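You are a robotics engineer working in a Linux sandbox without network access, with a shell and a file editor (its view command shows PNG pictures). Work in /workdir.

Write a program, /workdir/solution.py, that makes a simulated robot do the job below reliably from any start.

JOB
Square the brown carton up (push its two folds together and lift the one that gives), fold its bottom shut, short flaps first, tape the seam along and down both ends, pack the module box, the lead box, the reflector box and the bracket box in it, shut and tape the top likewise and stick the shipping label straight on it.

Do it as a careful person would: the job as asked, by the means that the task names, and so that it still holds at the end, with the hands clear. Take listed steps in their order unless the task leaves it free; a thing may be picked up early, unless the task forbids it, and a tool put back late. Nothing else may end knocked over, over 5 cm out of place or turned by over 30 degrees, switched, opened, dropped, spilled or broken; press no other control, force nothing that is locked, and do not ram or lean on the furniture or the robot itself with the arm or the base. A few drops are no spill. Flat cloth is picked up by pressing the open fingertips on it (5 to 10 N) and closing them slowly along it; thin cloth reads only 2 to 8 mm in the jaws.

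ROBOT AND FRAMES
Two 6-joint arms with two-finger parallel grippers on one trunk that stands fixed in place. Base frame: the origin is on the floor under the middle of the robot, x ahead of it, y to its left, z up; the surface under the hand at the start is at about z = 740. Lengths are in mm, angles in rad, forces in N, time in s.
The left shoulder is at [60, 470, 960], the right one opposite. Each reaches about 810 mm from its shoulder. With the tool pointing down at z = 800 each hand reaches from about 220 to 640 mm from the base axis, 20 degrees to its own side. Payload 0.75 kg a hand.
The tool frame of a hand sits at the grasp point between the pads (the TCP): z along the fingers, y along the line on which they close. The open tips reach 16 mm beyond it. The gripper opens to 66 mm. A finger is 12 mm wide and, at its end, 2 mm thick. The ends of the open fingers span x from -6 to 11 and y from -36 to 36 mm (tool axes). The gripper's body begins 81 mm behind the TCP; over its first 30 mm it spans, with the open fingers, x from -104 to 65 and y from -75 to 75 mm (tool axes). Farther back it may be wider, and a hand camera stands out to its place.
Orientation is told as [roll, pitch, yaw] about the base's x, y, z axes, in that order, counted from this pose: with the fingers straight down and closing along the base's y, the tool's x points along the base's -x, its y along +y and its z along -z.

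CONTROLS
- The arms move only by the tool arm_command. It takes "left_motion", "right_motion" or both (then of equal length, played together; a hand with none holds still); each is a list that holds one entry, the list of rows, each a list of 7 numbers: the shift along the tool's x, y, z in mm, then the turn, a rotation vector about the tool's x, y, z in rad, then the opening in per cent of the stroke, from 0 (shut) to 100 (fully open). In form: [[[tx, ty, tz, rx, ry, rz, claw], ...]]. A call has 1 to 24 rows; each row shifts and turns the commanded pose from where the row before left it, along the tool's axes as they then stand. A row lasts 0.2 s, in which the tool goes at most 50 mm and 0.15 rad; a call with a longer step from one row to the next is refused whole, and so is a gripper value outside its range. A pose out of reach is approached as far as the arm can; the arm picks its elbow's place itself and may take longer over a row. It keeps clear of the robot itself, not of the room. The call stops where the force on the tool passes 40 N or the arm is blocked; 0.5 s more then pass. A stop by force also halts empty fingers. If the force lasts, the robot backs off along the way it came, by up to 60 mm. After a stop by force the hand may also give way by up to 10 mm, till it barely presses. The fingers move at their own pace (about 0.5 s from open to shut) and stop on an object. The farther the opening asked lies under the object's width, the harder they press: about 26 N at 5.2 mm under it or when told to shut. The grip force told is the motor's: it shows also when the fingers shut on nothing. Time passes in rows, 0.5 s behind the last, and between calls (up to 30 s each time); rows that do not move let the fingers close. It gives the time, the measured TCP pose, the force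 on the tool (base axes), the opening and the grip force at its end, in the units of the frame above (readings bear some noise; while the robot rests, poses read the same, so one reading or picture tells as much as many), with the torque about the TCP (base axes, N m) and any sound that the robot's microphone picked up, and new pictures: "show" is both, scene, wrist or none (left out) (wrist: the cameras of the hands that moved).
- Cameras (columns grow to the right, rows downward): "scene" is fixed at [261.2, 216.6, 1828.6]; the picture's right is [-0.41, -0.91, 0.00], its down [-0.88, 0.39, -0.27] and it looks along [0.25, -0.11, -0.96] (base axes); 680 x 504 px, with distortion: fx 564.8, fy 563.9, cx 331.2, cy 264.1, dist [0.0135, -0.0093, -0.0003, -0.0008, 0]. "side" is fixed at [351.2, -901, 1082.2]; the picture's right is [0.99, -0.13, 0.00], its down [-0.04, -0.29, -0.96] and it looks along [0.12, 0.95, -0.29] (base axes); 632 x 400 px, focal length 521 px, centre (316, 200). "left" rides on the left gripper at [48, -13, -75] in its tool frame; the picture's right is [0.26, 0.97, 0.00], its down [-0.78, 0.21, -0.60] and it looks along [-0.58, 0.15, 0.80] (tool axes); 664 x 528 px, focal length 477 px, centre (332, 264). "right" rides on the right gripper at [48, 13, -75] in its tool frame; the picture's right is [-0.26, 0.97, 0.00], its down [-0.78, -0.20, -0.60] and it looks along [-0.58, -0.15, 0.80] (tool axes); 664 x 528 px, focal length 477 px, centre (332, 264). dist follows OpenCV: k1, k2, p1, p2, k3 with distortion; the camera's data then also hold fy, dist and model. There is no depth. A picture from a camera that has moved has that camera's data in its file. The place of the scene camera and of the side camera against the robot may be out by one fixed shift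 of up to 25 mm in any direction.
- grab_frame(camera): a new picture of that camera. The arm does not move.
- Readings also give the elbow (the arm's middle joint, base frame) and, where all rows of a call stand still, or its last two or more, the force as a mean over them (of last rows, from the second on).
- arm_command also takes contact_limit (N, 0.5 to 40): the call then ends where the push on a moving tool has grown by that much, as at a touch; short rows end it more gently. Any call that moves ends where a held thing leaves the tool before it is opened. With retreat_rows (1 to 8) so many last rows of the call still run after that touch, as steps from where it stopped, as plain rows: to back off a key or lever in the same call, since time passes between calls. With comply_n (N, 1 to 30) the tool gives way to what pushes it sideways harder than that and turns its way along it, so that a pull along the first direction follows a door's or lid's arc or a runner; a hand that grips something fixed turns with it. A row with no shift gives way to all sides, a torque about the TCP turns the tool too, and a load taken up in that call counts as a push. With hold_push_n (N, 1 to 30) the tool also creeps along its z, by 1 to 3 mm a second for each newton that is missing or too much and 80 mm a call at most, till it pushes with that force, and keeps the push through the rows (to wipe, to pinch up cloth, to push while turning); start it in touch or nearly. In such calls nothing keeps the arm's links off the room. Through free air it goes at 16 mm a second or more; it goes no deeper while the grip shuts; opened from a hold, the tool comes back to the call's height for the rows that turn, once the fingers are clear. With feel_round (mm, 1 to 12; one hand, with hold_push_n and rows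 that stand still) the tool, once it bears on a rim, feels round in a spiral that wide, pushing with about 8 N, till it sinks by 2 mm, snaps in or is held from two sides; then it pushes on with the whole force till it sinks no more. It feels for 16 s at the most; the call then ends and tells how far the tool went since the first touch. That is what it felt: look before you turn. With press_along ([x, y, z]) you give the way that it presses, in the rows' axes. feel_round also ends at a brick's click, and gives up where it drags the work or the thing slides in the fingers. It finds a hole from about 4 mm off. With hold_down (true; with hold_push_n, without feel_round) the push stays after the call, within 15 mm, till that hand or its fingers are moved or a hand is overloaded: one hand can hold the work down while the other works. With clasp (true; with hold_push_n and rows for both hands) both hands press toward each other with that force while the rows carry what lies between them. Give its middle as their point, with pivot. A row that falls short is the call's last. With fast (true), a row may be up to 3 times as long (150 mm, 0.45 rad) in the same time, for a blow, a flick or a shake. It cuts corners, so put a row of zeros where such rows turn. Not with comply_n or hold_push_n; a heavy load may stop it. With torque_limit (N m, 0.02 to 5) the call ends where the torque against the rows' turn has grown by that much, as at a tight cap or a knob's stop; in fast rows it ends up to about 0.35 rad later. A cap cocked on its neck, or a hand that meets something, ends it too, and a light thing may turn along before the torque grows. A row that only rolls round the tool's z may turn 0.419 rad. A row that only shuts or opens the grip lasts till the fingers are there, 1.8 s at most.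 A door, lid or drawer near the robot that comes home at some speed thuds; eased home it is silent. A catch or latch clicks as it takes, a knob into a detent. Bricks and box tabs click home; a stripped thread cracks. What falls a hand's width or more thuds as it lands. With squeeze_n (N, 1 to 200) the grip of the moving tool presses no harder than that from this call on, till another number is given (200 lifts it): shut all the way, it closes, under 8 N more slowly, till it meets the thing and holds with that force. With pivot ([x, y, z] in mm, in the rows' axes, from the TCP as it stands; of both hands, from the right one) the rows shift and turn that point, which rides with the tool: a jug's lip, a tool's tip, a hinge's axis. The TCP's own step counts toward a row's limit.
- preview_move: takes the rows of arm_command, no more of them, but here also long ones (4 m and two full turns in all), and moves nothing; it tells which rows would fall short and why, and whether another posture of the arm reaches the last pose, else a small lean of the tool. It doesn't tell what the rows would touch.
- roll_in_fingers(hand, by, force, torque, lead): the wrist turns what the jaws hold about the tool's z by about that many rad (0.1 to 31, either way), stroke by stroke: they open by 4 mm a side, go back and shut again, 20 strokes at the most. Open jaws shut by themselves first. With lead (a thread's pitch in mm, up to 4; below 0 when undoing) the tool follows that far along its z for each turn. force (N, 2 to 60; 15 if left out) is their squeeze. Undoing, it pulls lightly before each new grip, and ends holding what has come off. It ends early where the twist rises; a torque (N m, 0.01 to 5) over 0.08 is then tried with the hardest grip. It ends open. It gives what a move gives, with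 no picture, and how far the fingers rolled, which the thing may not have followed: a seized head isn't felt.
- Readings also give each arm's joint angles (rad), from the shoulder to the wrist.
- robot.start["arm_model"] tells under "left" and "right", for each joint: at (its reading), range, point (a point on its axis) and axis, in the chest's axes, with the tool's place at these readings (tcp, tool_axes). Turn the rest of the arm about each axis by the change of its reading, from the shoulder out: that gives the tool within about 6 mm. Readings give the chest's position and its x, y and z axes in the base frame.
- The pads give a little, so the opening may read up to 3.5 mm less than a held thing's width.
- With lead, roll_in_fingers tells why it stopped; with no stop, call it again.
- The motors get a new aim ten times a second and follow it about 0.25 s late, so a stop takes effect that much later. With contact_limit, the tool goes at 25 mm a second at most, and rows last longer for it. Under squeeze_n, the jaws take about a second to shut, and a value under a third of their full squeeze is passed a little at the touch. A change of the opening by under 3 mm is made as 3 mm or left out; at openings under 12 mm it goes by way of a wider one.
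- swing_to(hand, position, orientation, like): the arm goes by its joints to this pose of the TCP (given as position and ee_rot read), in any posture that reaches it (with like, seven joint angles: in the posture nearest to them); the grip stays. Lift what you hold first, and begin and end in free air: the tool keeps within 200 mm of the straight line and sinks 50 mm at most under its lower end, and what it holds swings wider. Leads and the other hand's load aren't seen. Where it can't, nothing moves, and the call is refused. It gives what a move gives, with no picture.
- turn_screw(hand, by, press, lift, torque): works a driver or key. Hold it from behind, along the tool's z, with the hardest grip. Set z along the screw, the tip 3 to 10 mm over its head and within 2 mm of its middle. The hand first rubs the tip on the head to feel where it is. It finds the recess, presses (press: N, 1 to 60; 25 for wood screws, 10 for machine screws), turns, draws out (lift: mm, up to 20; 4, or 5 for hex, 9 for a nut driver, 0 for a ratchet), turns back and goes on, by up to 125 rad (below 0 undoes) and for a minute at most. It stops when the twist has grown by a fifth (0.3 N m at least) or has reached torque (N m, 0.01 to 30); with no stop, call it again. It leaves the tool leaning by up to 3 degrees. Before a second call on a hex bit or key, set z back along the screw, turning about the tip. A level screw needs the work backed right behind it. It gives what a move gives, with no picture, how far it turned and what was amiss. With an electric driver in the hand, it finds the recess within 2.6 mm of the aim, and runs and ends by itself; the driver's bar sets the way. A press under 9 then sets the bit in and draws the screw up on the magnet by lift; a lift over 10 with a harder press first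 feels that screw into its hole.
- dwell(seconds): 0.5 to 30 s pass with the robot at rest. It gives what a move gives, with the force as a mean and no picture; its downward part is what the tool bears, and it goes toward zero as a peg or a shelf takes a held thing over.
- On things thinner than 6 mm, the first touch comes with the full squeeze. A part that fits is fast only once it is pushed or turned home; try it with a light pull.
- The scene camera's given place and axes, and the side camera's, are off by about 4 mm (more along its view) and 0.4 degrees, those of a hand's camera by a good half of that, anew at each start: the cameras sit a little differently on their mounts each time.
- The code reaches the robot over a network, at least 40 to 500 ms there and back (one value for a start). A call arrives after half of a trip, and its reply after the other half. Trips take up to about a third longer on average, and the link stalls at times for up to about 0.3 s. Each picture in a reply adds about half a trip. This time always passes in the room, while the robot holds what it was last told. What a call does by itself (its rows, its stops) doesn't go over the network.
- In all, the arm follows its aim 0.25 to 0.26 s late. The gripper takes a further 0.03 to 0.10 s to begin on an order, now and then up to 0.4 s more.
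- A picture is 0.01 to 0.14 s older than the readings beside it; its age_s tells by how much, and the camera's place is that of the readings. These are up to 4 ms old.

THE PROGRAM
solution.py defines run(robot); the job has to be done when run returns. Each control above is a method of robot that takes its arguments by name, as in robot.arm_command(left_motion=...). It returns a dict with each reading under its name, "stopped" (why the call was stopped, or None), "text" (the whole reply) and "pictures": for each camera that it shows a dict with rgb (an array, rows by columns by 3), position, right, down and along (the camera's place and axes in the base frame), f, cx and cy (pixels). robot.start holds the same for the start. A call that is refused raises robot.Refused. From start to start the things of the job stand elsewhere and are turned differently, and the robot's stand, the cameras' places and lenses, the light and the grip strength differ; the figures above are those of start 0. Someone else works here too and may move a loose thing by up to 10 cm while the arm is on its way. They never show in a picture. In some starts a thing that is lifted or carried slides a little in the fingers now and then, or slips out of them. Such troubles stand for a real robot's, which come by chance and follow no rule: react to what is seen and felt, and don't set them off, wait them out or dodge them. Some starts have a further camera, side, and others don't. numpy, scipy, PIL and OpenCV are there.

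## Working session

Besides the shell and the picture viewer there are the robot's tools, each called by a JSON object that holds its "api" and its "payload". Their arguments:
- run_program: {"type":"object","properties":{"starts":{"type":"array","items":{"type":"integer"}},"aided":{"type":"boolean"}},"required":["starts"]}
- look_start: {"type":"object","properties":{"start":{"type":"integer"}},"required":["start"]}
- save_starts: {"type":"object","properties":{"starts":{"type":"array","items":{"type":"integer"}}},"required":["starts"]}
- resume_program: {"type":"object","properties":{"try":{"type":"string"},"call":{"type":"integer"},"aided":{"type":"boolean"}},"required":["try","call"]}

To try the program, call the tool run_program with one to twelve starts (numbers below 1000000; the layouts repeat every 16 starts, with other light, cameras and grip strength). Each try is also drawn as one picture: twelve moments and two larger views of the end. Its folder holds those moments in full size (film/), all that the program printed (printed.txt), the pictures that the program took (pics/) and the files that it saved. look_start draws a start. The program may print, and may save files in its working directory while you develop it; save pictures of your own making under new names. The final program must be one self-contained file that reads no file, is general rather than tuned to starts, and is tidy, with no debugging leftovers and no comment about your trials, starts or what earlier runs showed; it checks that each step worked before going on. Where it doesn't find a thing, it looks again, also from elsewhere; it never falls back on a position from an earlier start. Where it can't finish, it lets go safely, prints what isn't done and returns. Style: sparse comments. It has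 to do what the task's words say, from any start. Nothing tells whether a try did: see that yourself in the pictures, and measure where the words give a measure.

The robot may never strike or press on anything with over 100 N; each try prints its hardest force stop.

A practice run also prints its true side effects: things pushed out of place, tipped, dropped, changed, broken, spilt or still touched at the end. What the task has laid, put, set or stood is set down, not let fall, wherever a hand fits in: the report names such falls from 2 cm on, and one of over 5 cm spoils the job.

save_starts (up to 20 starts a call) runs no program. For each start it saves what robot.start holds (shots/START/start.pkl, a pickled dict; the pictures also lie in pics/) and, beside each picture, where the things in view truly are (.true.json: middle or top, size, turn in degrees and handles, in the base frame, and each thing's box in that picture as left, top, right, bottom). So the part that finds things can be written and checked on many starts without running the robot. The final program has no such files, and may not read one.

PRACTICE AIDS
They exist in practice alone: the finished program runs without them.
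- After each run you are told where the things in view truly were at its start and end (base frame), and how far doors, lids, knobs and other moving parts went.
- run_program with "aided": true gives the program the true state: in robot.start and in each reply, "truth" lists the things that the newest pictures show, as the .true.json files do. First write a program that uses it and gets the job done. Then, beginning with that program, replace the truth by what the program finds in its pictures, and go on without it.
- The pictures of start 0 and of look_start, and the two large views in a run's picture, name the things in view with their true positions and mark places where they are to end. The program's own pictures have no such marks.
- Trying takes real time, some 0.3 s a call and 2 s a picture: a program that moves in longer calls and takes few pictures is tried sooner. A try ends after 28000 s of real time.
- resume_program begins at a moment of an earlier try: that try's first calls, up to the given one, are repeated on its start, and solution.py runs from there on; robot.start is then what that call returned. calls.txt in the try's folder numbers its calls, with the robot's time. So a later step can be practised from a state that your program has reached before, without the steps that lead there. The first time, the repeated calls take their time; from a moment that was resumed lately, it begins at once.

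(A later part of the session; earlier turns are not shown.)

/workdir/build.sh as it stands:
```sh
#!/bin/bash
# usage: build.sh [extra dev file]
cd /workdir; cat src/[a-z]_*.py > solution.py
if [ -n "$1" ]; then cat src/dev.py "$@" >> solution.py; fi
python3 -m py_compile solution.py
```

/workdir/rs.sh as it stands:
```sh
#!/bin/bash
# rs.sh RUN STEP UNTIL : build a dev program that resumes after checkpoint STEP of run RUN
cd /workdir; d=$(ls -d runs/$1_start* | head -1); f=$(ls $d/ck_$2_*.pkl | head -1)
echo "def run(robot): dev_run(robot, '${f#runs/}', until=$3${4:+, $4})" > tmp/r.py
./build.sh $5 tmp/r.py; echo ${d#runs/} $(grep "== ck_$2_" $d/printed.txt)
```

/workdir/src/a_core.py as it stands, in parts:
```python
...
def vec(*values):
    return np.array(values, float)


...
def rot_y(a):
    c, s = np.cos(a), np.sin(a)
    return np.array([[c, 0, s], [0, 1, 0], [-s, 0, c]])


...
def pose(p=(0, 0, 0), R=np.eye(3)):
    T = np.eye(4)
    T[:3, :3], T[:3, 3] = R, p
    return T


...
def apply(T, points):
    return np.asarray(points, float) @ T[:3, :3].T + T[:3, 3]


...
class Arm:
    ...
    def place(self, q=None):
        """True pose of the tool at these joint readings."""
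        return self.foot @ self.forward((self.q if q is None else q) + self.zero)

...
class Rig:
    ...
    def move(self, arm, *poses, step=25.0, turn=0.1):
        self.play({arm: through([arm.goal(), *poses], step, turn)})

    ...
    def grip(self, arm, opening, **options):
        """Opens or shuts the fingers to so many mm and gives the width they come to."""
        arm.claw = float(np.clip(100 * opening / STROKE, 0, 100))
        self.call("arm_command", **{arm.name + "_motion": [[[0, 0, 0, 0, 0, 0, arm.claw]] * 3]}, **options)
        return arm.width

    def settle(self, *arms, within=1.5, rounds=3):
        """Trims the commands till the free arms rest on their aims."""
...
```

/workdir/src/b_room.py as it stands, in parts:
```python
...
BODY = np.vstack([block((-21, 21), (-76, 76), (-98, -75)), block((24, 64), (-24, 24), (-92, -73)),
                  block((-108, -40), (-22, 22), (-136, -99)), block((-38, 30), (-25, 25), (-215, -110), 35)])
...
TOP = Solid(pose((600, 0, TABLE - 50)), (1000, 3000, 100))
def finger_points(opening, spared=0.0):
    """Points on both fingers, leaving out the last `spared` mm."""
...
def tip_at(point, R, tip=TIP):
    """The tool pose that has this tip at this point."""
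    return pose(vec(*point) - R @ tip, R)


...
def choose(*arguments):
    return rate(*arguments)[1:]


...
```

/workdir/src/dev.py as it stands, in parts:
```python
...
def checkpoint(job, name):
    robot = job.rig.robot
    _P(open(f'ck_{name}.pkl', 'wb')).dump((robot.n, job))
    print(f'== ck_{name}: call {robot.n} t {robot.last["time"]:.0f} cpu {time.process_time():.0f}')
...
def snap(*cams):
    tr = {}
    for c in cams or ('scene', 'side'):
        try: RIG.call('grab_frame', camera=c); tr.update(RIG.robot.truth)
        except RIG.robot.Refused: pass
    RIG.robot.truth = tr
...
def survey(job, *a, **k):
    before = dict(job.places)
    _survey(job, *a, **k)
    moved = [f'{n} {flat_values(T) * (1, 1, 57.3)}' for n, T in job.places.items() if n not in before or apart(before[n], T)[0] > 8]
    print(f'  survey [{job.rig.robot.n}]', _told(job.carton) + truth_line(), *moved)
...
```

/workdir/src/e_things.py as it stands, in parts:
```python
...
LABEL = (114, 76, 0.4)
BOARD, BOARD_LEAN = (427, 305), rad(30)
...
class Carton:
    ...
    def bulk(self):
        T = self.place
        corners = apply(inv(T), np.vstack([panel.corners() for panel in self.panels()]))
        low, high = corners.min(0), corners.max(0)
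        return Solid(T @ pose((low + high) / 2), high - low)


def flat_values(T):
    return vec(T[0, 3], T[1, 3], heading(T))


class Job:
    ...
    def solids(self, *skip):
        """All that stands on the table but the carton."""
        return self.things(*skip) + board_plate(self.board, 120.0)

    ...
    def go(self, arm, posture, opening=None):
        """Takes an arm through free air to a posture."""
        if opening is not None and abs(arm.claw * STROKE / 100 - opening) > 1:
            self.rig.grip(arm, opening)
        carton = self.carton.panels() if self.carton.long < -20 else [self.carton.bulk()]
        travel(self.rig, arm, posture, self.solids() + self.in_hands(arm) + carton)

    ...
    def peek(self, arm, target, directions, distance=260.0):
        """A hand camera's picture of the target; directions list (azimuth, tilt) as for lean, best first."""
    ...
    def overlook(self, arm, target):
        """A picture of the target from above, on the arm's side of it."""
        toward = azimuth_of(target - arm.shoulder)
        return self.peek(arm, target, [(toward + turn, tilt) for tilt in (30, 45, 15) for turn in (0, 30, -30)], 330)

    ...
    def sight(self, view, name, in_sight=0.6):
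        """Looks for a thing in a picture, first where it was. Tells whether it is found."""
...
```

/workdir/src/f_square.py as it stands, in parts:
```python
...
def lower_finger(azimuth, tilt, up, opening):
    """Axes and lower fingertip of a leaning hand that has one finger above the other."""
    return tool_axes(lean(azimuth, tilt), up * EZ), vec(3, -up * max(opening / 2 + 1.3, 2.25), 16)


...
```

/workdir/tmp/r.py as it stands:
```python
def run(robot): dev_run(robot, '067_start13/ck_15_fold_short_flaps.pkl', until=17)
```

```bash
cd /workdir && cat src/i_pack.py src/d_calib.py tmp/lib.py tmp/m.py; ls runs | tail -5; cat runs/071_start13/printed.txt | tail -20; ls runs/071_start13 runs/071_start13/film
```

```text
# ---------------------------------------------------------------- packing

FLOOR = 2 * CARD_THICK + 0.6
INSIDE = (WIDTH - CARD_THICK) / 2
PACKING_AZIMUTHS = (-15, -35, 5)


def holds_for(size):
    """Tool poses in a box's frame, with the fingers on two sides near its top, and their costs."""
    found = []
    for turn in (0, 90, 180, 270):
        if size[1 - turn // 90 % 2] < STROKE - 5:
            for pitch in (0, 15, -15, 30, -30, 42, -42):
                R = rot_z(rad(turn)) @ rot_y(rad(pitch)) @ DOWN
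                found.append((abs(pitch) / 50, tip_at((0, 0, size[2] / 2 - min(15 + abs(pitch) / 10, size[2] - 7)), R)))
    return found


def width_in(size, hold):
    return np.abs(hold[:3, 1]) @ size


def packed_solids(job, carton):
    return [Solid(carton.place @ T, job.sizes[name]) for name, T in job.packed.items()]


def slots_for(job, name):
    """Places in the carton's frame. The module box lies along one wall and the others are stacked across
    beside it, in the middle, where the short flaps do not sweep."""
    size = job.sizes[name]
    if name == "module box":
        return [pose((0, 0, FLOOR + size[2] / 2), rot_z(yaw)) for yaw in (0, np.pi)]
    side = -np.sign(job.packed["module box"][1, 3])
    below = FLOOR + sum(job.sizes[other][2] for other in job.packed if other != "module box")
    y = INSIDE - size[0] / 2 + 2.5 if below == FLOOR else 30
    return [pose((0, side * y, below + size[2] / 2), rot_z(yaw)) for yaw in (np.pi / 2, -np.pi / 2)]


def plan_put(job, carton, arm, name, hold):
    """The way down into the carton. Beside the module box, a box slides down the wall."""
    size, options = job.sizes[name], []
    for slot in slots_for(job, name):
        y, z = slot[1:3, 3]
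        over = max(12, FLOOR + 48 + size[2] / 2 - z)
        for gap in (0, 6, 12):
            way = [(0, -y / 2, 125 + size[2] / 2 - z), (0, -y / 4, over + 15), (0, -y / 4, over), (0, 0, over), (0, 0, gap)]
            poses = [carton.place @ shifted(slot, d) @ hold for d in way]
            options.append((gap / 10, poses, (poses, slot)))
    points = np.vstack([BODY, finger_points(min(STROKE, width_in(size, hold) + 7))])
    return rate(arm, options, points, carton.panels() + packed_solids(job, carton) + job.solids(name), 8)


def plan_shove(job, carton, arm):
    """The fingertips' way to push the module box against the wall on this arm's side."""
    side, size = arm.side * np.sign(carton.place[1, 1]), job.sizes["module box"]
    first, last = job.packed["module box"][1, 3] - side * size[1] / 2, side * (INSIDE - size[1] + 1)
    options, z = [], FLOOR + size[2] - 12
    for begin in (-14, -20, -26, -32):
        for end in (0, 8, -8):
            for roll in (0, 180):
                start = first - side * (11 - begin / 4)
                spots = [(start, 135, begin), (start, z, begin), (last, z, end), (last - 10 * side, z, end), (start, 135, begin)]
                poses = [carton.place @ touch(vec(0, y, up), -side * EY, stance(90 * side, tilt, roll)) for y, up, tilt in spots]
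                options.append((abs(end) / 30 - (begin + 14) / 40, poses, (poses, side)))
    return rate(arm, options, SHUT_HAND, carton.panels() + job.solids(), 8)


def shove_module(job):
    rig = job.rig
    job.survey(free=("long",), wanted=["lead box"])
    arm = rig.left if job.places["lead box"][1, 3] > 0 else rig.right
    arrange(job, lambda carton: plan_shove(job, carton, arm)[0] / 2, PACKING_AZIMUTHS, 35 * arm.side)
    _, (poses, side), posture = plan_shove(job, job.carton, arm)
    job.go(arm, posture, 0)
    job.glance()
    rig.move(arm, poses[1], step=12)
    rig.move(arm, *poses[2:4], step=4)
    rig.move(arm, poses[4], step=12)
    job.packed["module box"][1, 3] = side * (INSIDE - job.sizes["module box"][1] / 2)


def grasps_for(job, name):
    """The ways in which a hand can take a box if the carton is not in the way, with their costs."""
    box, solids, found = job.places[name], job.solids(name) + [TOP], []
    for arm in job.rig.arms:
        for cost, hold in holds_for(job.sizes[name]):
            poses = [box @ hold @ pose((0, 0, -70)), box @ hold, shifted(box @ hold, 50 * EZ)]
            try:
                cost, _, posture = rate(arm, [(cost, poses, None)], OPEN_HAND, solids, 10)
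                found.append((cost, (arm, hold, posture, poses)))
            except Failed:
                continue
    return found


def plan_pick(job, carton, name, grasps):
    def plan(grasp):
        arm, hold, posture, poses = grasp
        check(room(poses, OPEN_HAND, carton.panels()) > 12, f"the carton is in the way of the {name}")
        cost = plan_put(job, carton, arm, name, hold)[0]
        return cost, (cost, arm, hold, posture)

    return cheapest(plan, grasps)


def draw_near(job, name):
    """Hooks the fingertips behind a box that no hand can take, and draws it closer."""
    box, size = job.places[name], job.sizes[name]
    arm = job.rig.left if box[1, 3] > 0 else job.rig.right
    toward, options = azimuth_of(box[:3, 3] - arm.shoulder), []
    for axis, half in ((sign * box[:3, k], size[k] / 2) for k in (0, 1) for sign in (1, -1)):
        off = abs(wrap(azimuth_of(axis) - toward, 360))
        for tilt in (42, 32, 52) * int(off < 70):
            for roll in (0, 180):
                R = stance(toward, tilt, roll)
                spot = box[:3, 3] + size[2] / 2 * EZ + axis * (half + 10 + 10 * np.tan(rad(tilt)))
                poses = [tip_at(spot + d, R) for d in (40 * EZ, -12 * EZ, -12 * EZ - 95 * axis, 40 * EZ - 90 * axis)]
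                free = room([shifted(box, -d * axis) for d in (25, 50, 80)], Solid(pose(), size).points(), job.solids(name) + [job.carton.bulk()])
                options.append((off / 60 + tilt / 60 + 3 * (free < 3), poses, poses))
    poses, posture = choose(arm, options, SHUT_HAND, job.solids(name) + [job.carton.bulk()])
    job.go(arm, posture, 0)
    job.glance()
    job.rig.move(arm, *poses[1:], step=6)
    job.survey(free=("long",), wanted=[name])


def pick(job, name):
    rig = job.rig
    if not grasps_for(job, name):
        draw_near(job, name)
    grasps = grasps_for(job, name)
    check(grasps, f"no hand can take the {name}")
    arrange(job, lambda carton: plan_pick(job, carton, name, grasps)[0] / 2, PACKING_AZIMUTHS, 35 * grasps[0][1][0].side)
    _, arm, hold, posture = plan_pick(job, job.carton, name, grasps_for(job, name))
    job.go(arm, posture, STROKE)
    rig.settle(arm)
    before = job.places[name]
    check(job.sight(rig.look(arm), name) and apart(before, job.places[name])[0] < 15, f"the {name} was moved")
    grasp = min((job.places[name] @ pose(R=rot_z(yaw)) @ hold for yaw in (0, np.pi)), key=lambda T: apart(T, arm.goal())[1])
    width = width_in(job.sizes[name], hold)
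    rig.move(arm, grasp @ pose((0, 0, -28)), step=12)
    rig.settle(arm, within=1.0)
    rig.move(arm, grasp, step=5)
    check(np.linalg.norm(arm.miss()) < 6, f"a finger has come down on the {name}")
    if abs(rig.grip(arm, 0) - width + 1) > 4:
        rig.grip(arm, STROKE)
        raise Failed(f"the fingers have not met the {name}")
    way = [grasp] + line(grasp, shifted(grasp, 50 * EZ), 8)
    job.take_up(arm, name, hold)
    job.way_back[arm] = way, STROKE
    rig.play({arm: way})
    job.check_grip(arm)
    return arm


def pack(job, name):
    rig = job.rig
    holding = [arm for arm, (held, _) in job.held.items() if held == name]
    job.survey(free=("long",), wanted=[name] * (not holding))
    arm = holding[0] if holding else pick(job, name)
    job.go(arm, plan_put(job, job.carton, arm, name, job.held[arm][1])[2])
    job.check_grip(arm)
    job.glance()
    hold = job.held[arm][1]
    _, (poses, slot), _ = plan_put(job, job.carton, arm, name, hold)
    rig.move(arm, poses[0], step=14)
    rig.settle(arm)
    rig.move(arm, poses[1], step=12)
    rig.move(arm, *poses[2:], step=5)
    check(arm.miss()[2] < 12, f"the {name} does not go down into the carton")
    job.let_go(arm)
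    rig.grip(arm, width_in(job.sizes[name], hold) + 7)
    job.loose.remove(name)
    job.packed[name] = slot
    rig.move(arm, shifted(poses[-1], 22 * EZ), step=5)
    rig.move(arm, poses[0], step=14)


# ---------------------------------------------------------------- calibration on the flat carton

LENGTH, WIDTH, HEIGHT, FLAP = 220.0, 150.0, 101.0, 76.0
RIM_X = HEIGHT / 2 + FLAP
CARD = vec(170, 140, 103)
RIM, CREASE = 0, 1


def flat_outline():
    """Rims and creases of the flat carton, from the middle of the wall that it lies on."""
    segments = []
    for s in (1, -1):
        for a, b, kind in [((126.5, -250, 11.5), (126.5, -50, 11.5), RIM), ((126.5, -30, 3), (126.5, 100, 3), RIM),
                           ((120, 107.3, 5), (58, 107.3, 5), RIM), ((58, -257, 11.5), (120, -257, 11.5), RIM),
                           ((42, 110, 6), (8, 110, 6), RIM), ((8, -260.4, 11.5), (42, -260.4, 11.5), RIM),
                           ((56, -40, 11), (116, -40, 11), CREASE), ((8, -40, 11), (40, -40, 11), CREASE),
                           ((50.5, -250, 12), (50.5, -50, 12), CREASE), ((47, -30, 11), (47, 100, 7), CREASE)]:
            a, b = vec(*a) * (s, 1, 1), vec(*b) * (s, 1, 1)
            segments.append((a, b, kind) if s > 0 else (b, a, kind))
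    return outline(segments, 14)


FLAT = flat_outline()
FLAT_MIDDLE = vec(0, -75, 8)


def match_flat(view, frame, reaches):
    """Fits the camera to the flat carton at `frame`. Gives the matched points and how well they fit."""
    P, D, kinds = apply(frame, FLAT[0]), FLAT[1] @ frame[:3, :3].T, FLAT[2]
    warmth, brightness, hidden = view.warmth(), view.brightness(), np.float32(view.fingers())
    blur = np.clip(2.2 * view.focal[0] / np.linalg.norm(view.T[:3, 3] - frame[:3, 3]), 1.5, 3)

    def score(profile):
        rim = gaussian_filter1d(profile(warmth), 1.5, axis=1, order=1) / 0.02
        crease = gaussian_filter1d(profile(brightness), blur, axis=1, order=2) / 0.0008
        return np.where(kinds[:, None] == RIM, rim, crease)

    x = np.zeros(6)
    for reach in reaches:
        ok, found, n = search(view, nudged(view.T, x), P, D, reach, score, hidden)
        ok &= (kinds == RIM) | (reach < 20)
        if ok.sum() < 20:
            return None
        fit = least_squares(lambda v: np.r_[((view.project(P[ok], nudged(view.T, v)) - found[ok]) * n[ok]).sum(1),
                                            v[:3] / (30 if reach < 20 else 8), v[3:] * 10],
                            x, loss="soft_l1", f_scale=max(1, reach / 10))
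        x = fit.x
    good = np.abs(fit.fun[:-6]) < 1.5
    if good.sum() < 70 or good.mean() < 0.75:
        return None
    return FLAT[0][ok][good], found[ok][good], n[ok][good]


def spot_flat(view):
    """The flat carton's frame, roughly, from the scene camera."""
    cell = 4.0
    xs, ys = np.arange(60, 860, cell), np.arange(-560, 560, cell)
    rgb = view.flatten(pose((0, 0, TABLE + 8)), xs, ys)
    total = rgb.sum(2) + 1
    warm = (rgb[..., 0] - rgb[..., 2]) / total
    green = (rgb[..., 1] - rgb[..., 2]) / total
    card = ((warm > 0.11) & (warm < 0.36) & (green > 0.3 * warm) & (green < 0.75 * warm) & (total > 130))
    card = card.astype(np.float32)
    g = np.arange(-62, 63) * cell
    best = (0, None)
    for yaw in rad(np.arange(-44, 45, 2)):
        u = np.abs(g[:, None] * np.cos(yaw) + g[None] * np.sin(yaw))
        v = np.abs(-g[:, None] * np.sin(yaw) + g[None] * np.cos(yaw))
        inner = (u < 126) & (v < 185)
        kernel = (inner * 2.0 - ((u < 146) & (v < 205))).astype(np.float32) / inner.sum()
        match = cv2.filter2D(card, -1, kernel, borderType=cv2.BORDER_CONSTANT)
        i, j = np.unravel_index(match.argmax(), match.shape)
        if match[i, j] > best[0]:
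            best = (match[i, j], planar(xs[i], ys[j], yaw) @ pose((0, -FLAT_MIDDLE[1], 0)))
    return best[1] if best[0] > 0.55 else None


def aim_camera(arm, eye, target, spin):
    """The tool pose that puts the arm's camera at `eye`, looking at `target`."""
    along = unit(target - eye)
    right = unit(np.cross(vec(np.cos(spin), np.sin(spin), 0), along))
    return pose(eye, np.column_stack([right, np.cross(along, right), along])) @ inv(arm.mount)


def survey_postures(arm, frame, count, rng):
    """Postures that show the flat carton and differ as much as they can."""
    middle = apply(frame, FLAT_MIDDLE)
    found = []
    for _ in range(4000):
        eye = middle + (rng.uniform(-170, 70), arm.side * rng.uniform(-100, 290), rng.uniform(220, 400))
        T = aim_camera(arm, eye, middle, rng.uniform(-np.pi, np.pi))
        if T[2, 3] < 900 or T[2, 2] > -0.45 or np.linalg.norm(eye - middle) < 310:
            continue
        body = apply(T, [(-104, 0, -110), (0, 0, -200), (0, 0, 0)])
        if body[:, 0].min() < 230 or body[:, 0].max() > middle[0] + 130:
            continue
        found += [q for q in arm.postures(T) if margin(q) > 0.2 and q[2] > 0.55 and abs(q[3]) < 1.45 and q[4] > 0.3]
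    check(len(found) >= count, "the carton lies out of the hands' sight")
    found = np.array(found)
    scaled = (found - found.mean(0)) / found.std(0)
    chosen = [np.linalg.norm(scaled, axis=1).argmax()]
    while len(chosen) < count:
        chosen.append(np.linalg.norm(scaled[:, None] - scaled[chosen], axis=2).min(1).argmax())
    return sorted(found[chosen], key=lambda q: q[5])


def adjust(rig, scene, shots, frame):
    """Solves for both arms' errors, the scene camera's and the carton's place from all matches."""
    arm_spread = np.r_[rad([1.2, 1, 1, 3, 3, 4]), [5] * 3, rad([0.6] * 3), [2] * 3, rad([0.3] * 3)]
    spread = np.r_[arm_spread, arm_spread, [14] * 3, rad([0.45] * 3), 300, 300, 1]

    def unpack(v):
        x = v * spread
        for k, arm in enumerate(rig.arms):
            arm.calibrate(x[18 * k:18 * k + 18])
        return x[36:42], nudged(frame, np.r_[x[42:44], 0, 0, 0, x[44]])

    def misses(v):
        error, placed = unpack(v)
        out = []
        for view, (P, found, n) in shots:
            arm = view.arm
            T = arm.place(view.q) @ arm.lens @ arm.mount if arm else nudged(scene, error)
            out.append(((view.project(apply(placed, P), T) - found) * n).sum(1))
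        return out

    v = least_squares(lambda v: np.concatenate([0.4 * m for m in misses(v)] + [v]), np.zeros(len(spread)),
                      loss="soft_l1", f_scale=1.0, max_nfev=25).x
    spreads = [float(np.sqrt(np.mean(m ** 2))) for m in misses(v)]
    rig.scene_error, placed = unpack(v)
    return placed, spreads


def parked(arm):
    return min(arm.backward(pose((210, 660 * arm.side, 1080), DOWN)), key=lambda q: abs(q[3]))


def scene_of_flat(rig):
    """The scene picture with the arms aside, the flat carton's frame and its matched outline."""
    for arm in rig.arms:
        if np.abs(arm.aim - parked(arm)).max() > 0.05:
            check(rig.swing(arm, parked(arm)), f"the {arm.name} arm cannot swing aside")
    view = rig.look()
    frame = spot_flat(view)
    match = frame is not None and match_flat(view, frame, (14, 8, 5, 4))
    check(match, "the flat carton is not in sight")
    return view, frame, match


def card_colour(view, match):
    hull = cv2.convexHull(np.int32(match[1]))
    inside = cv2.fillConvexPoly(np.zeros(view.rgb.shape[:2], np.uint8), hull, 1) > 0
    return np.median(view.rgb[inside & ~view.fingers()], axis=0)


def calibrate(job):
    """Calibrates arms, cameras and their colours on the flat carton."""
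    rig = job.rig
    rig.scene_error = np.zeros(6)
    view, frame, match = scene_of_flat(rig)
    shots = [(view, match)]
    for arm in rig.arms:
        for q in survey_postures(arm, frame, 8, job.rng):
            if rig.swing(arm, q):
                rig.wait(0.5)
                view = rig.look(arm)
                match = match_flat(view, frame, (80, 50, 30, 16, 8, 6))
                shots += [(view, match)] * bool(match)
        check(sum(view.arm is arm for view, _ in shots) >= 5, f"the {arm.name} camera saw too little of the carton")
        check(apart(scene_of_flat(rig)[1], frame)[0] < 7, "the carton was moved")
    frame, spreads = adjust(rig, shots[0][0].T, shots, frame)
    check(np.median(spreads) < 1.5 and max(spreads) < 4, "the cameras disagree")
    for name, arm in (("scene", None), ("left", rig.left), ("right", rig.right)):
        rig.white[name] = CARD / np.median([card_colour(*shot) for shot in shots if shot[0].arm is arm], axis=0)
    job.carton = Carton(frame, angle=2.0, lying=True)
import glob
for _f in sorted(glob.glob('/workdir/src/[a-z]_*.py')) + ['/workdir/src/dev.py']: exec(compile(open(_f).read(), _f, 'exec'))
def bgr(a): return np.clip(a, 0, 255).astype(np.uint8)[..., ::-1].copy()
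def show(ims, cols, sc=1):
    ims=[cv2.resize(i,None,fx=sc,fy=sc,interpolation=cv2.INTER_AREA) for i in ims]
    H=max(i.shape[0] for i in ims); W=max(i.shape[1] for i in ims)
    ims=[cv2.copyMakeBorder(i,0,H-i.shape[0],0,W-i.shape[1],0) for i in ims]
    while len(ims)%cols: ims.append(np.zeros_like(ims[0]))
    cv2.imwrite('/workdir/tmp/m.png',np.vstack([np.hstack(ims[i:i+cols]) for i in range(0,len(ims),cols)]))
def load_view(job, path, opening=None):
    """A stored picture as Rig.look would give it."""
    from PIL import Image
    path = path if path.startswith('/') else '/workdir/runs/' + path
    pic = json.load(open(path[:-4] + '.json')); pic['rgb'] = np.asarray(Image.open(path).convert('RGB'))
    name = path[:-4].split('_')[-1]; arm = dict(left=job.rig.left, right=job.rig.right).get(name)
    old = Rig.call; Rig.call = lambda *a, **k: dict(pictures={name: pic})
    try: v = job.rig.look(arm)
    finally: Rig.call = old
    if opening is not None: v.opening = opening
    return v
def overlay(view, solids, mask=None, hidden=None, colour=(0, 255, 0)):
    im = bgr(view.rgb)
    if hidden is not None: im[hidden] = im[hidden] // 2 + (60, 0, 0)
    if mask is not None: cv2.drawContours(im, cv2.findContours(np.uint8(mask), cv2.RETR_LIST, cv2.CHAIN_APPROX_NONE)[0], -1, (0, 0, 255), 1)
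    cv2.drawContours(im, cv2.findContours(np.uint8(view.shade(solids)), cv2.RETR_LIST, cv2.CHAIN_APPROX_NONE)[0], -1, colour, 1)
    return im
import sys, cv2, numpy as np, glob
# usage: m.py cols scale files...
cols=int(sys.argv[1]); sc=float(sys.argv[2]); fs=sys.argv[3:]
ims=[]
for f in fs:
    crop=None
    if ':' in f: f,c=f.split(':'); crop=[int(v) for v in c.split(',')]
    im=cv2.imread(f)
    if crop: im=im[crop[1]:crop[3],crop[0]:crop[2]]
    im=cv2.resize(im,None,fx=sc,fy=sc,interpolation=cv2.INTER_AREA if sc<1 else cv2.INTER_CUBIC)
    cv2.putText(im,f.split('/')[-1][:-4],(3,14),0,0.5,(0,255,255),1)
    ims.append(im)
H=max(i.shape[0] for i in ims); W=max(i.shape[1] for i in ims)
ims=[cv2.copyMakeBorder(i,0,H-i.shape[0],0,W-i.shape[1],0) for i in ims]
while len(ims)%cols: ims.append(np.zeros_like(ims[0]))
cv2.imwrite('/workdir/tmp/m.png',np.vstack([np.hstack(ims[i:i+cols]) for i in range(0,len(ims),cols)]))
067_start13
068_start13
069_start13
070_start13
071_start13
   #741 arm_command: heard: rip
   #746 swing_to: heard: rip
   #749 arm_command: heard: rip
   #752 arm_command: heard: rip, rip, rip
   [-113.4   10.    36.     0.     6. ] roller [-108.2   -1.    10.5] pitch 35 true pitch 33 roller [-101.8   -0.5   13.1] F [ 6.3 -6.6  2.7]
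   [-135.4  -10.    32.     0.     0. ] roller [-136.6   -1.1  -12.9] pitch 33 true pitch 33 roller [-132.7   -1.   -14. ] F [-0.2 -0.1 -1. ]
   #756 arm_command: heard: rip
   [-117.4  -12.    32.    -9.     0. ] roller [-107.6    0.3  -14.9] pitch 32 true pitch 41 roller [-123.     2.1  -34.9] F [-12.4   9.1  -9. ]
   #758 arm_command: heard: rip, snap, rip
   [-117.4  -35.    32.    -9.     0. ] roller [-105.8    2.   -35.4] pitch 32 true pitch 41 roller [-124.6    3.5  -56.8] F [ 0.4 -7.1  0.2]
   #760 arm_command: heard: rip
   [-117.4  -58.    32.    -9.     0. ] roller [-105.5    1.9  -59.2] pitch 32 true pitch 42 roller [-125.1    2.7  -81.5] F [ 0.6 -8.1 -0.2]
   [-118.4  -62.    42.    -6.5    0. ] roller [-109.7    1.   -59.7] pitch 41 true pitch 50 roller [-131.     0.8  -78.3] F [-11.1   8.2  -8.7]
   [-119.4  -66.    52.    -4.     0. ] roller [-120.1    3.4  -60.2] pitch 52 true pitch 61 roller [-144.9    0.2  -73.7] F [-9.1  7.2 -6.8]
   [-133.4  -64.    58.     0.     0. ] roller [-134.6    0.   -66.7] pitch 58 true pitch 65 roller [-153.    -0.1  -76.2] F [ -6.5   8.2 -10.2]
   [-158.4  -62.    68.     0.     0. ] roller [-157.3   -0.7  -65.9] pitch 68 true pitch 71 roller [-162.6    0.2  -70.9] F [-5.2  7.5 -9.5]
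   #770 arm_command: heard: snap
   #773 swing_to REFUSED it found no way there; nothing moved
  survey [786] [403.  -9.] az -40 103 th 90 short 88 long 65 | true [([353.0, -69.0, 792.0], 140.0, 90)]
== ck_17_tape_seam: call 798 t 1877 cpu 3
runs/071_start13:
calls.txt
ck_17_tape_seam.pkl
film
film.png
pics
printed.txt
solution.py

runs/071_start13/film:
00_1730s.png
01_1744s.png
02_1744s.png
03_1749s.png
04_1769s.png
05_1769s.png
06_1863s.png
07_1863s.png
08_1864s.png
09_1864s.png
10_1864s.png
11_1877s.png
```

```bash
cd /workdir && ls runs/071_start13/pics | tail; ls shots/13 shots/13/pics; python3 - <<'E'
import json,glob
for s in range(16):
    f=glob.glob(f'shots/{s}/pics/*scene.true.json') or glob.glob(f'shots/{s}/*scene.true.json')
    T=json.load(open(f[0]))
    T=T if isinstance(T,list) else T.get('things',T)
    for t in T:
        if 'label' in t['name'] or 'feed' in t['name'] or 'dispens' in t['name']: print(s,{k:v for k,v in t.items() if k!='box'})
E
```

```text
845_side.json
845_side.png
864_scene.json
864_scene.png
865_scene.json
865_scene.png
871_left.json
871_left.png
876_right.json
876_right.png
shots/13:
pics
start.pkl

shots/13/pics:
000_left.json
000_left.png
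000_left.true.json
000_right.json
000_right.png
000_right.true.json
000_scene.json
000_scene.png
000_scene.true.json
000_side.json
000_side.png
000_side.true.json
0 {'name': 'shipping label', 'centre': [661.0, 228.0, 815.0], 'size': [76.0, 114.0, 0.0], 'yaw': -91.0, 'tilt': 0, 'foot_top_z': [814.0, 816.0]}
1 {'name': 'shipping label', 'centre': [605.0, 370.0, 815.0], 'size': [76.0, 114.0, 0.0], 'yaw': -90.0, 'tilt': 0, 'foot_top_z': [814.0, 816.0]}
1 {'name': 'label feeder', 'centre': [631.0, 370.0, 777.0], 'size': [120.0, 118.0, 75.0], 'yaw': -90.0, 'tilt': 0, 'foot_top_z': [740.0, 815.0]}
2 {'name': 'shipping label', 'centre': [594.0, 327.0, 815.0], 'size': [76.0, 114.0, 0.0], 'yaw': -119.0, 'tilt': 0, 'foot_top_z': [814.0, 816.0]}
3 {'name': 'shipping label', 'centre': [555.0, 377.0, 815.0], 'size': [76.0, 114.0, 0.0], 'yaw': -107.0, 'tilt': 0, 'foot_top_z': [814.0, 816.0]}
4 {'name': 'shipping label', 'centre': [605.0, 320.0, 815.0], 'size': [76.0, 114.0, 0.0], 'yaw': -90.0, 'tilt': 0, 'foot_top_z': [814.0, 816.0]}
5 {'name': 'shipping label', 'centre': [569.0, 412.0, 815.0], 'size': [76.0, 114.0, 0.0], 'yaw': -98.0, 'tilt': 0, 'foot_top_z': [814.0, 816.0]}
6 {'name': 'shipping label', 'centre': [520.0, 287.0, 815.0], 'size': [76.0, 114.0, 0.0], 'yaw': -82.0, 'tilt': 0, 'foot_top_z': [814.0, 816.0]}
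6 {'name': 'label feeder', 'centre': [546.0, 290.0, 777.0], 'size': [120.0, 118.0, 75.0], 'yaw': -82.0, 'tilt': 0, 'foot_top_z': [740.0, 815.0]}
7 {'name': 'shipping label', 'centre': [574.0, 325.0, 815.0], 'size': [76.0, 114.0, 0.0], 'yaw': -119.0, 'tilt': 0, 'foot_top_z': [814.0, 816.0]}
7 {'name': 'label feeder', 'centre': [596.0, 312.0, 777.0], 'size': [120.0, 118.0, 75.0], 'yaw': -119.0, 'tilt': 0, 'foot_top_z': [740.0, 815.0]}
8 {'name': 'shipping label', 'centre': [605.0, 170.0, 815.0], 'size': [76.0, 114.0, 0.0], 'yaw': -90.0, 'tilt': 0, 'foot_top_z': [814.0, 816.0]}
8 {'name': 'label feeder', 'centre': [631.0, 170.0, 777.0], 'size': [120.0, 118.0, 75.0], 'yaw': -90.0, 'tilt': 0, 'foot_top_z': [740.0, 815.0]}
9 {'name': 'shipping label', 'centre': [600.0, 293.0, 815.0], 'size': [76.0, 114.0, 0.0], 'yaw': -91.0, 'tilt': 0, 'foot_top_z': [814.0, 816.0]}
9 {'name': 'label feeder', 'centre': [626.0, 292.0, 777.0], 'size': [120.0, 118.0, 75.0], 'yaw': -91.0, 'tilt': 0, 'foot_top_z': [740.0, 815.0]}
10 {'name': 'shipping label', 'centre': [583.0, 154.0, 815.0], 'size': [76.0, 114.0, 0.0], 'yaw': -86.0, 'tilt': 0, 'foot_top_z': [814.0, 816.0]}
11 {'name': 'shipping label', 'centre': [555.0, 270.0, 815.0], 'size': [76.0, 114.0, 0.0], 'yaw': -90.0, 'tilt': 0, 'foot_top_z': [814.0, 816.0]}
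11 {'name': 'label feeder', 'centre': [581.0, 270.0, 777.0], 'size': [120.0, 118.0, 75.0], 'yaw': -90.0, 'tilt': 0, 'foot_top_z': [740.0, 815.0]}
12 {'name': 'shipping label', 'centre': [637.0, 297.0, 815.0], 'size': [76.0, 114.0, 0.0], 'yaw': -79.0, 'tilt': 0, 'foot_top_z': [814.0, 816.0]}
13 {'name': 'shipping label', 'centre': [555.0, 270.0, 815.0], 'size': [76.0, 114.0, 0.0], 'yaw': -90.0, 'tilt': 0, 'foot_top_z': [814.0, 816.0]}
13 {'name': 'label feeder', 'centre': [581.0, 270.0, 777.0], 'size': [120.0, 118.0, 75.0], 'yaw': -90.0, 'tilt': 0, 'foot_top_z': [740.0, 815.0]}
14 {'name': 'shipping label', 'centre': [636.0, 352.0, 815.0], 'size': [76.0, 114.0, 0.0], 'yaw': -113.0, 'tilt': 0, 'foot_top_z': [814.0, 816.0]}
14 {'name': 'label feeder', 'centre': [660.0, 341.0, 777.0], 'size': [120.0, 118.0, 75.0], 'yaw': -113.0, 'tilt': 0, 'foot_top_z': [740.0, 815.0]}
15 {'name': 'shipping label', 'centre': [600.0, 267.0, 815.0], 'size': [76.0, 114.0, 0.0], 'yaw': -97.0, 'tilt': 0, 'foot_top_z': [814.0, 816.0]}
15 {'name': 'label feeder', 'centre': [626.0, 264.0, 777.0], 'size': [120.0, 118.0, 75.0], 'yaw': -97.0, 'tilt': 0, 'foot_top_z': [740.0, 815.0]}
```

View /workdir/runs/071_start13/film.png

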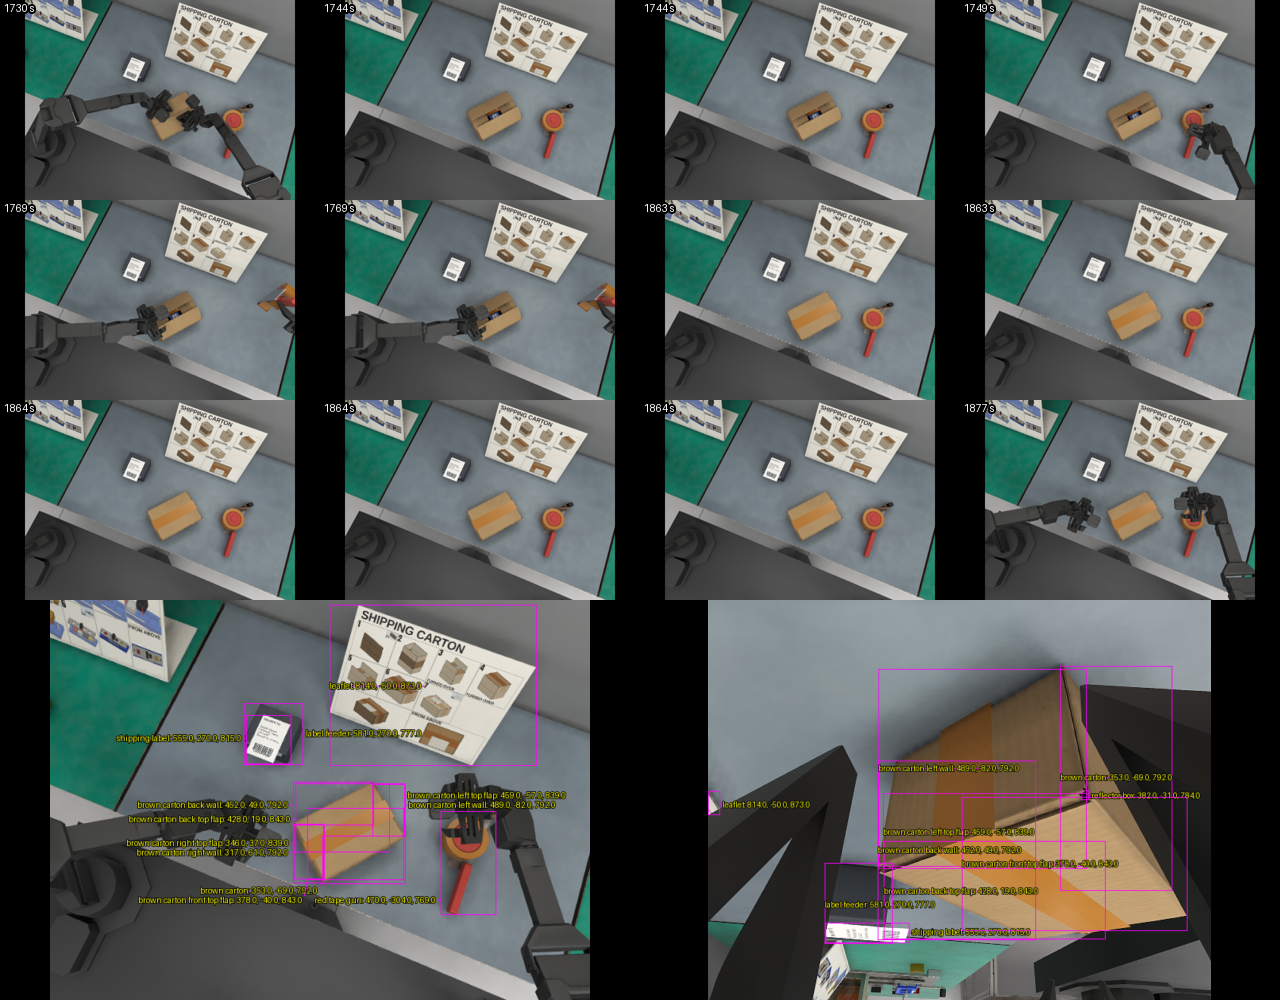

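```bash
cd /workdir && cat > tmp/x2.py <<'E'
def look_label(job):
    rig = job.rig
    job.survey(wanted=["label"])
    L = job.places["label"]
    print(flat_values(L) * (1, 1, 57.3))
    job.peek(rig.left, apply(L, (-30, 0, 0)), [(-70, 80), (-60, 75), (-50, 70)], 190)
    job.peek(rig.left, apply(L, (-30, 0, 0)), [(0, 30), (-20, 30)], 200)
    B = job.board @ pose(R=rot_y(BOARD_LEAN))
    job.peek(rig.left, apply(B, (0, -20, 60)), [(-20, 50), (-30, 50), (0, 50)], 230)
    print([ (k, {a: b for a, b in t.items() if a != 'box'}) for k, t in rig.robot.truth.items() if 'label' in k or 'leaf' in k])
E
./rs.sh 071 17 17 then=look_label tmp/x2.py
```

```text
071_start13 == ck_17_tape_seam: call 798 t 1877 cpu 3
```

{"api": "resume_program", "payload": {"try": "071_start13", "call": 798, "aided": true}}

```text
start 13: the program ran to its end; ended at 1903 s after 21 calls; force stops 0; side effects: none; picture: runs/072_start13/film.png
truly, at the start (base frame, mm): brown carton middle [425.0, 55.0, 742.0], turned -90.0 degrees; module box middle [305.0, 272.0, 758.0], turned -105.0 degrees; brown carton inside top [380.0, 55.0, 818.0], turned -90.0 degrees; lead box middle [445.0, 244.0, 755.0], turned 174.0 degrees; reflector box middle [401.0, 463.0, 751.0], turned 10.0 degrees; bracket box middle [419.0, -461.0, 756.0], turned 79.0 degrees; shipping label middle [555.0, 270.0, 815.0], turned -90.0 degrees; brown carton back bottom flap middle [336.0, -95.0, 751.0], turned to 0.0 degrees (shut 90.0, open 0.0); brown carton front bottom flap middle [336.0, 55.0, 742.0], turned to 0.0 degrees (shut 90.0, open 0.0); brown carton right bottom flap middle [340.0, -130.0, 744.0], turned to -0.0 degrees (shut 90.0, open 0.0); brown carton left bottom flap middle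 [340.0, 90.0, 748.0], turned to 0.0 degrees (shut 90.0, open 0.0); label feeder middle [581.0, 270.0, 777.0], turned -90.0 degrees; brown carton back wall middle [425.0, -95.0, 751.0], turned to 178.0 degrees (shut 90.0, open 0.0); brown carton right wall middle [425.0, -130.0, 744.0], turned to 2.0 degrees (shut 90.0, open 0.0); brown carton left wall middle [425.0, 90.0, 748.0], turned to 2.0 degrees (shut 90.0, open 0.0); brown carton back top flap middle [514.0, -95.0, 751.0], turned to 0.0 degrees (shut 90.0, open 0.0)
truly, at the end (base frame, mm): brown carton middle [353.0, -69.0, 792.0], turned 140.0 degrees; shipping label middle [555.0, 270.0, 815.0], turned -90.0 degrees; leaflet middle [814.0, -50.0, 873.0], turned -90.0 degrees; brown carton left wall middle [489.0, -82.0, 792.0], turned to 90.1 degrees (shut 90.0, open 0.0); brown carton left top flap middle [459.0, -57.0, 839.0], turned to 90.0 degrees (shut 90.0, open 0.0); brown carton back wall middle [452.0, 49.0, 792.0], turned to 89.9 degrees (shut 90.0, open 0.0); brown carton back top flap middle [428.0, 19.0, 843.0], turned to 90.3 degrees (shut 90.0, open 0.0); brown carton front top flap middle [378.0, -40.0, 843.0], turned to 90.2 degrees (shut 90.0, open 0.0); brown carton front bottom flap middle [378.0, -40.0, 742.0], turned to 90.0 degrees (shut 90.0, open 0.0); label feeder middle [581.0, 270.0, 777.0], turned -90.0 degrees; brown carton right top flap middle [346.0, 37.0, 839.0], turned to 90.0 degrees (shut 90.0, open 0.0); red tape gun middle [469.0, -304.0, 769.0], turned 0.0 degrees; brown carton right wall middle [317.0, 61.0, 792.0], turned to 90.1 degrees (shut 90.0, open 0.0)
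truly, parts that move: brown carton back bottom flap turns from 90 (shut) to 0 (open) degrees: 0 at the start, 0 to 90 on the way, 90 at the end; brown carton front bottom flap turns from 90 (shut) to 0 (open) degrees: 0 at the start, 0 to 90 on the way, 90 at the end; brown carton right bottom flap turns from 90 (shut) to 0 (open) degrees: -0 at the start, -0 to -0 on the way, -0 at the end; brown carton left bottom flap turns from 90 (shut) to 0 (open) degrees: 0 at the start, 0 to 0 on the way, 0 at the end; brown carton back wall turns from 90 (shut) to 0 (open) degrees: 178 at the start, 89.9 to 178 on the way, 89.9 at the end; brown carton right wall turns from 90 (shut) to 0 (open) degrees: 2 at the start, 2 to 90.1 on the way, 90.1 at the end; brown carton left wall turns from 90 (shut) to 0 (open) degrees: 2 at the start, 2 to 90.1 on the way, 90.1 at the end; brown carton back top flap turns from 90 (shut) to 0 (open) degrees: 0 at the start, 0 to 90.3 on the way, 90.3 at the end
  survey [804] [403.  -9.] az -40 103 th 90 short 88 long 90 | true [([353.0, -69.0, 792.0], 140.0, 90)]
[553.9 271.8   0.1]
[('shipping label', {'name': 'shipping label', 'centre': [555.0, 270.0, 815.0], 'size': [76.0, 114.0, 0.0], 'yaw': -90.0, 'tilt': 0, 'foot_top_z': [814.0, 816.0]}), ('leaflet', {'name': 'leaflet', 'centre': [814.0, -50.0, 873.0], 'size': [420.0, 193.0, 265.0], 'yaw': -90.0, 'tilt': 0, 'foot_top_z': [740.0, 1005.0]}), ('label feeder', {'name': 'label feeder', 'centre': [581.0, 270.0, 777.0], 'size': [120.0, 118.0, 75.0], 'yaw': -90.0, 'tilt': 0, 'foot_top_z': [740.0, 815.0]})]
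```

```bash
cd /workdir && ls runs/072_start13/pics/*.png | tail -5; python3 tmp/m.py 2 1 $(ls runs/072_start13/pics/*left.png | tail -3)
```

```text
runs/072_start13/pics/875_right.png
runs/072_start13/pics/881_scene.png
runs/072_start13/pics/885_left.png
runs/072_start13/pics/891_left.png
runs/072_start13/pics/896_left.png
```

View /workdir/tmp/m.png

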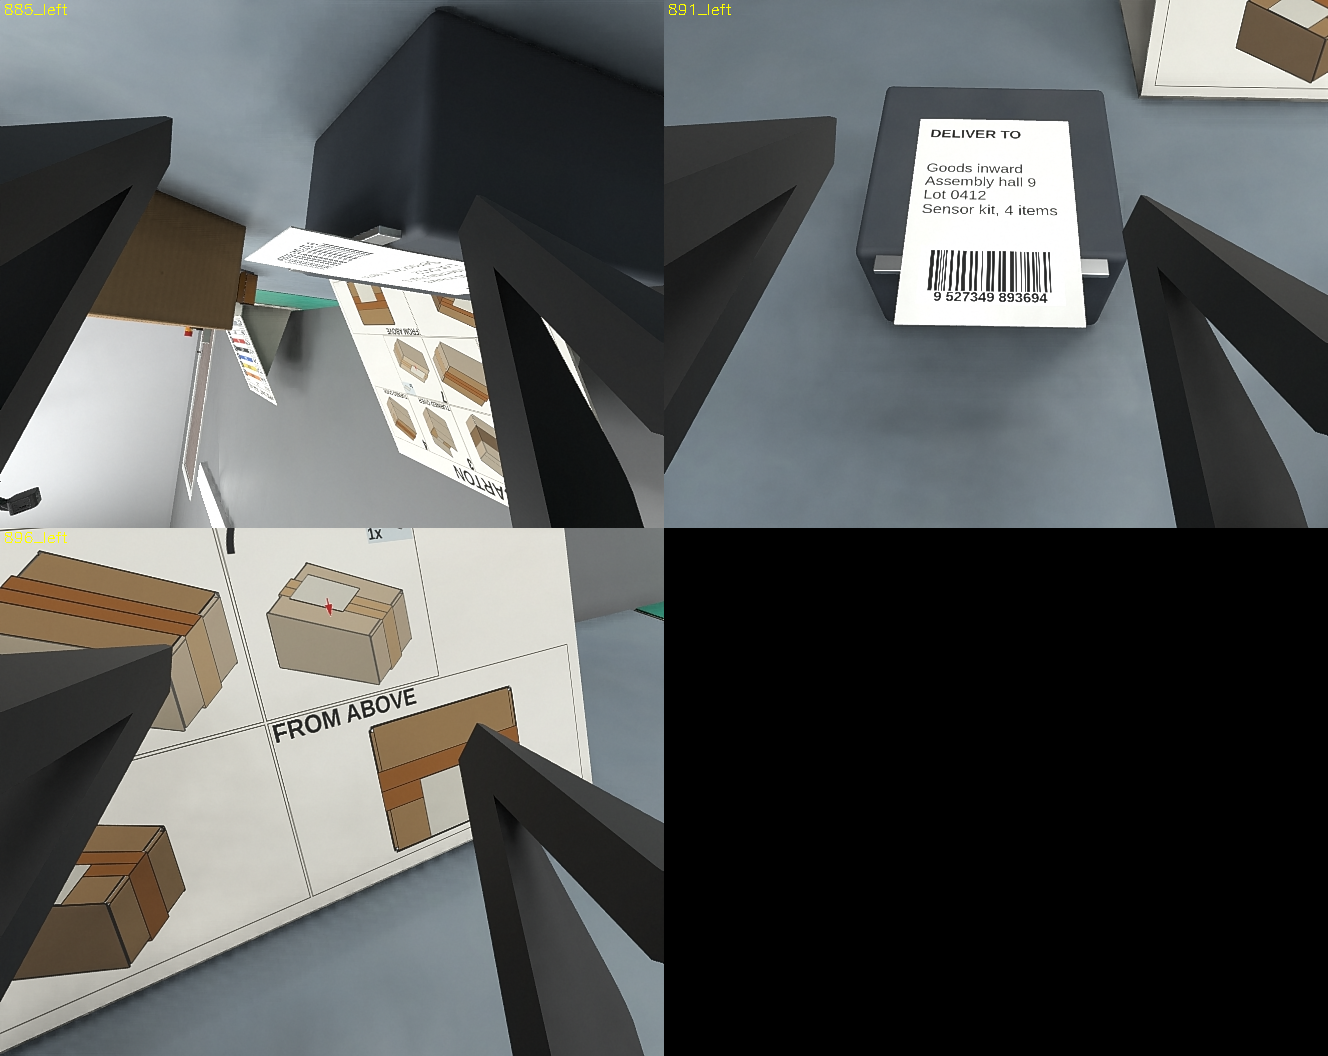

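```bash
cd /workdir && cat > src/j_label.py <<'E'


# ---------------------------------------------------------------- the label

LABEL_END = LABEL[0] / 2
PINCH = vec(13 - LABEL_END, 0, 0)


def pinching(up, tilt):
    return lower_finger(0, 90 - tilt, up, 0)[0]


def plan_peel(job):
    """The left hand's way onto the label's free end and off the feeder with it."""
    label, options = job.places["label"], []
    for up in (1, -1):
        for tilt in (14, 20, 26):
            spots = [((-45, 0, 12), tilt), ((-25, 0, 0), tilt), ((0, 0, 0), tilt), ((0, 0, 12), tilt + 4), ((4, 0, 40), 35), ((-10, 0, 90), 35)]
            poses = [label @ tip_at(PINCH + d, pinching(up, t)) for d, t in spots]
            options.append((tilt / 20, poses, (poses, up)))
    return choose(job.rig.left, options, np.vstack([BODY, finger_points(26)]), job.solids("label") + [job.carton.bulk(), TOP], 12)


def stick_label(job):
    pass
E
cat > tmp/x2.py <<'E'
def lab(tag, *cams):
    snap(*cams)
    t = RIG.robot.truth.get('shipping label')
    print(tag, RIG.robot.n, t and {k: v for k, v in t.items() if k not in ('box', 'name')}, RIG.left.place()[:3, 3], RIG.robot.last['left_contact_force'])
def peel(job):
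    rig = job.rig; arm = rig.left
    job.survey(wanted=["label"])
    L = job.places["label"]
    job.sight(job.overlook(arm, L[:3, 3]), "label"); L = job.places["label"]
    print(flat_values(L) * (1, 1, 57.3))
    job.peek(rig.right, apply(L, (-30, 0, 0)), [(70, 65), (60, 65), (50, 60), (70, 55)], 330)
    (poses, up), posture = plan_peel(job)
    job.go(arm, posture, 26)
    rig.move(arm, poses[1], step=8); rig.settle(arm, within=1.0)
    rig.move(arm, poses[2], step=5)
    lab('at', 'right', 'left')
    print(rig.grip(arm, 0))
    lab('shut', 'right', 'left')
    checkpoint(job, '17_pinched')
    for T in poses[3:]:
        rig.move(arm, T, step=4, turn=0.04)
        lab('peel', 'right', 'scene')
    lab('up', 'left', 'side')
    checkpoint(job, '17_peeled')
E
./rs.sh 071 17 17 then=peel tmp/x2.py
```

```text
071_start13 == ck_17_tape_seam: call 798 t 1877 cpu 3
```

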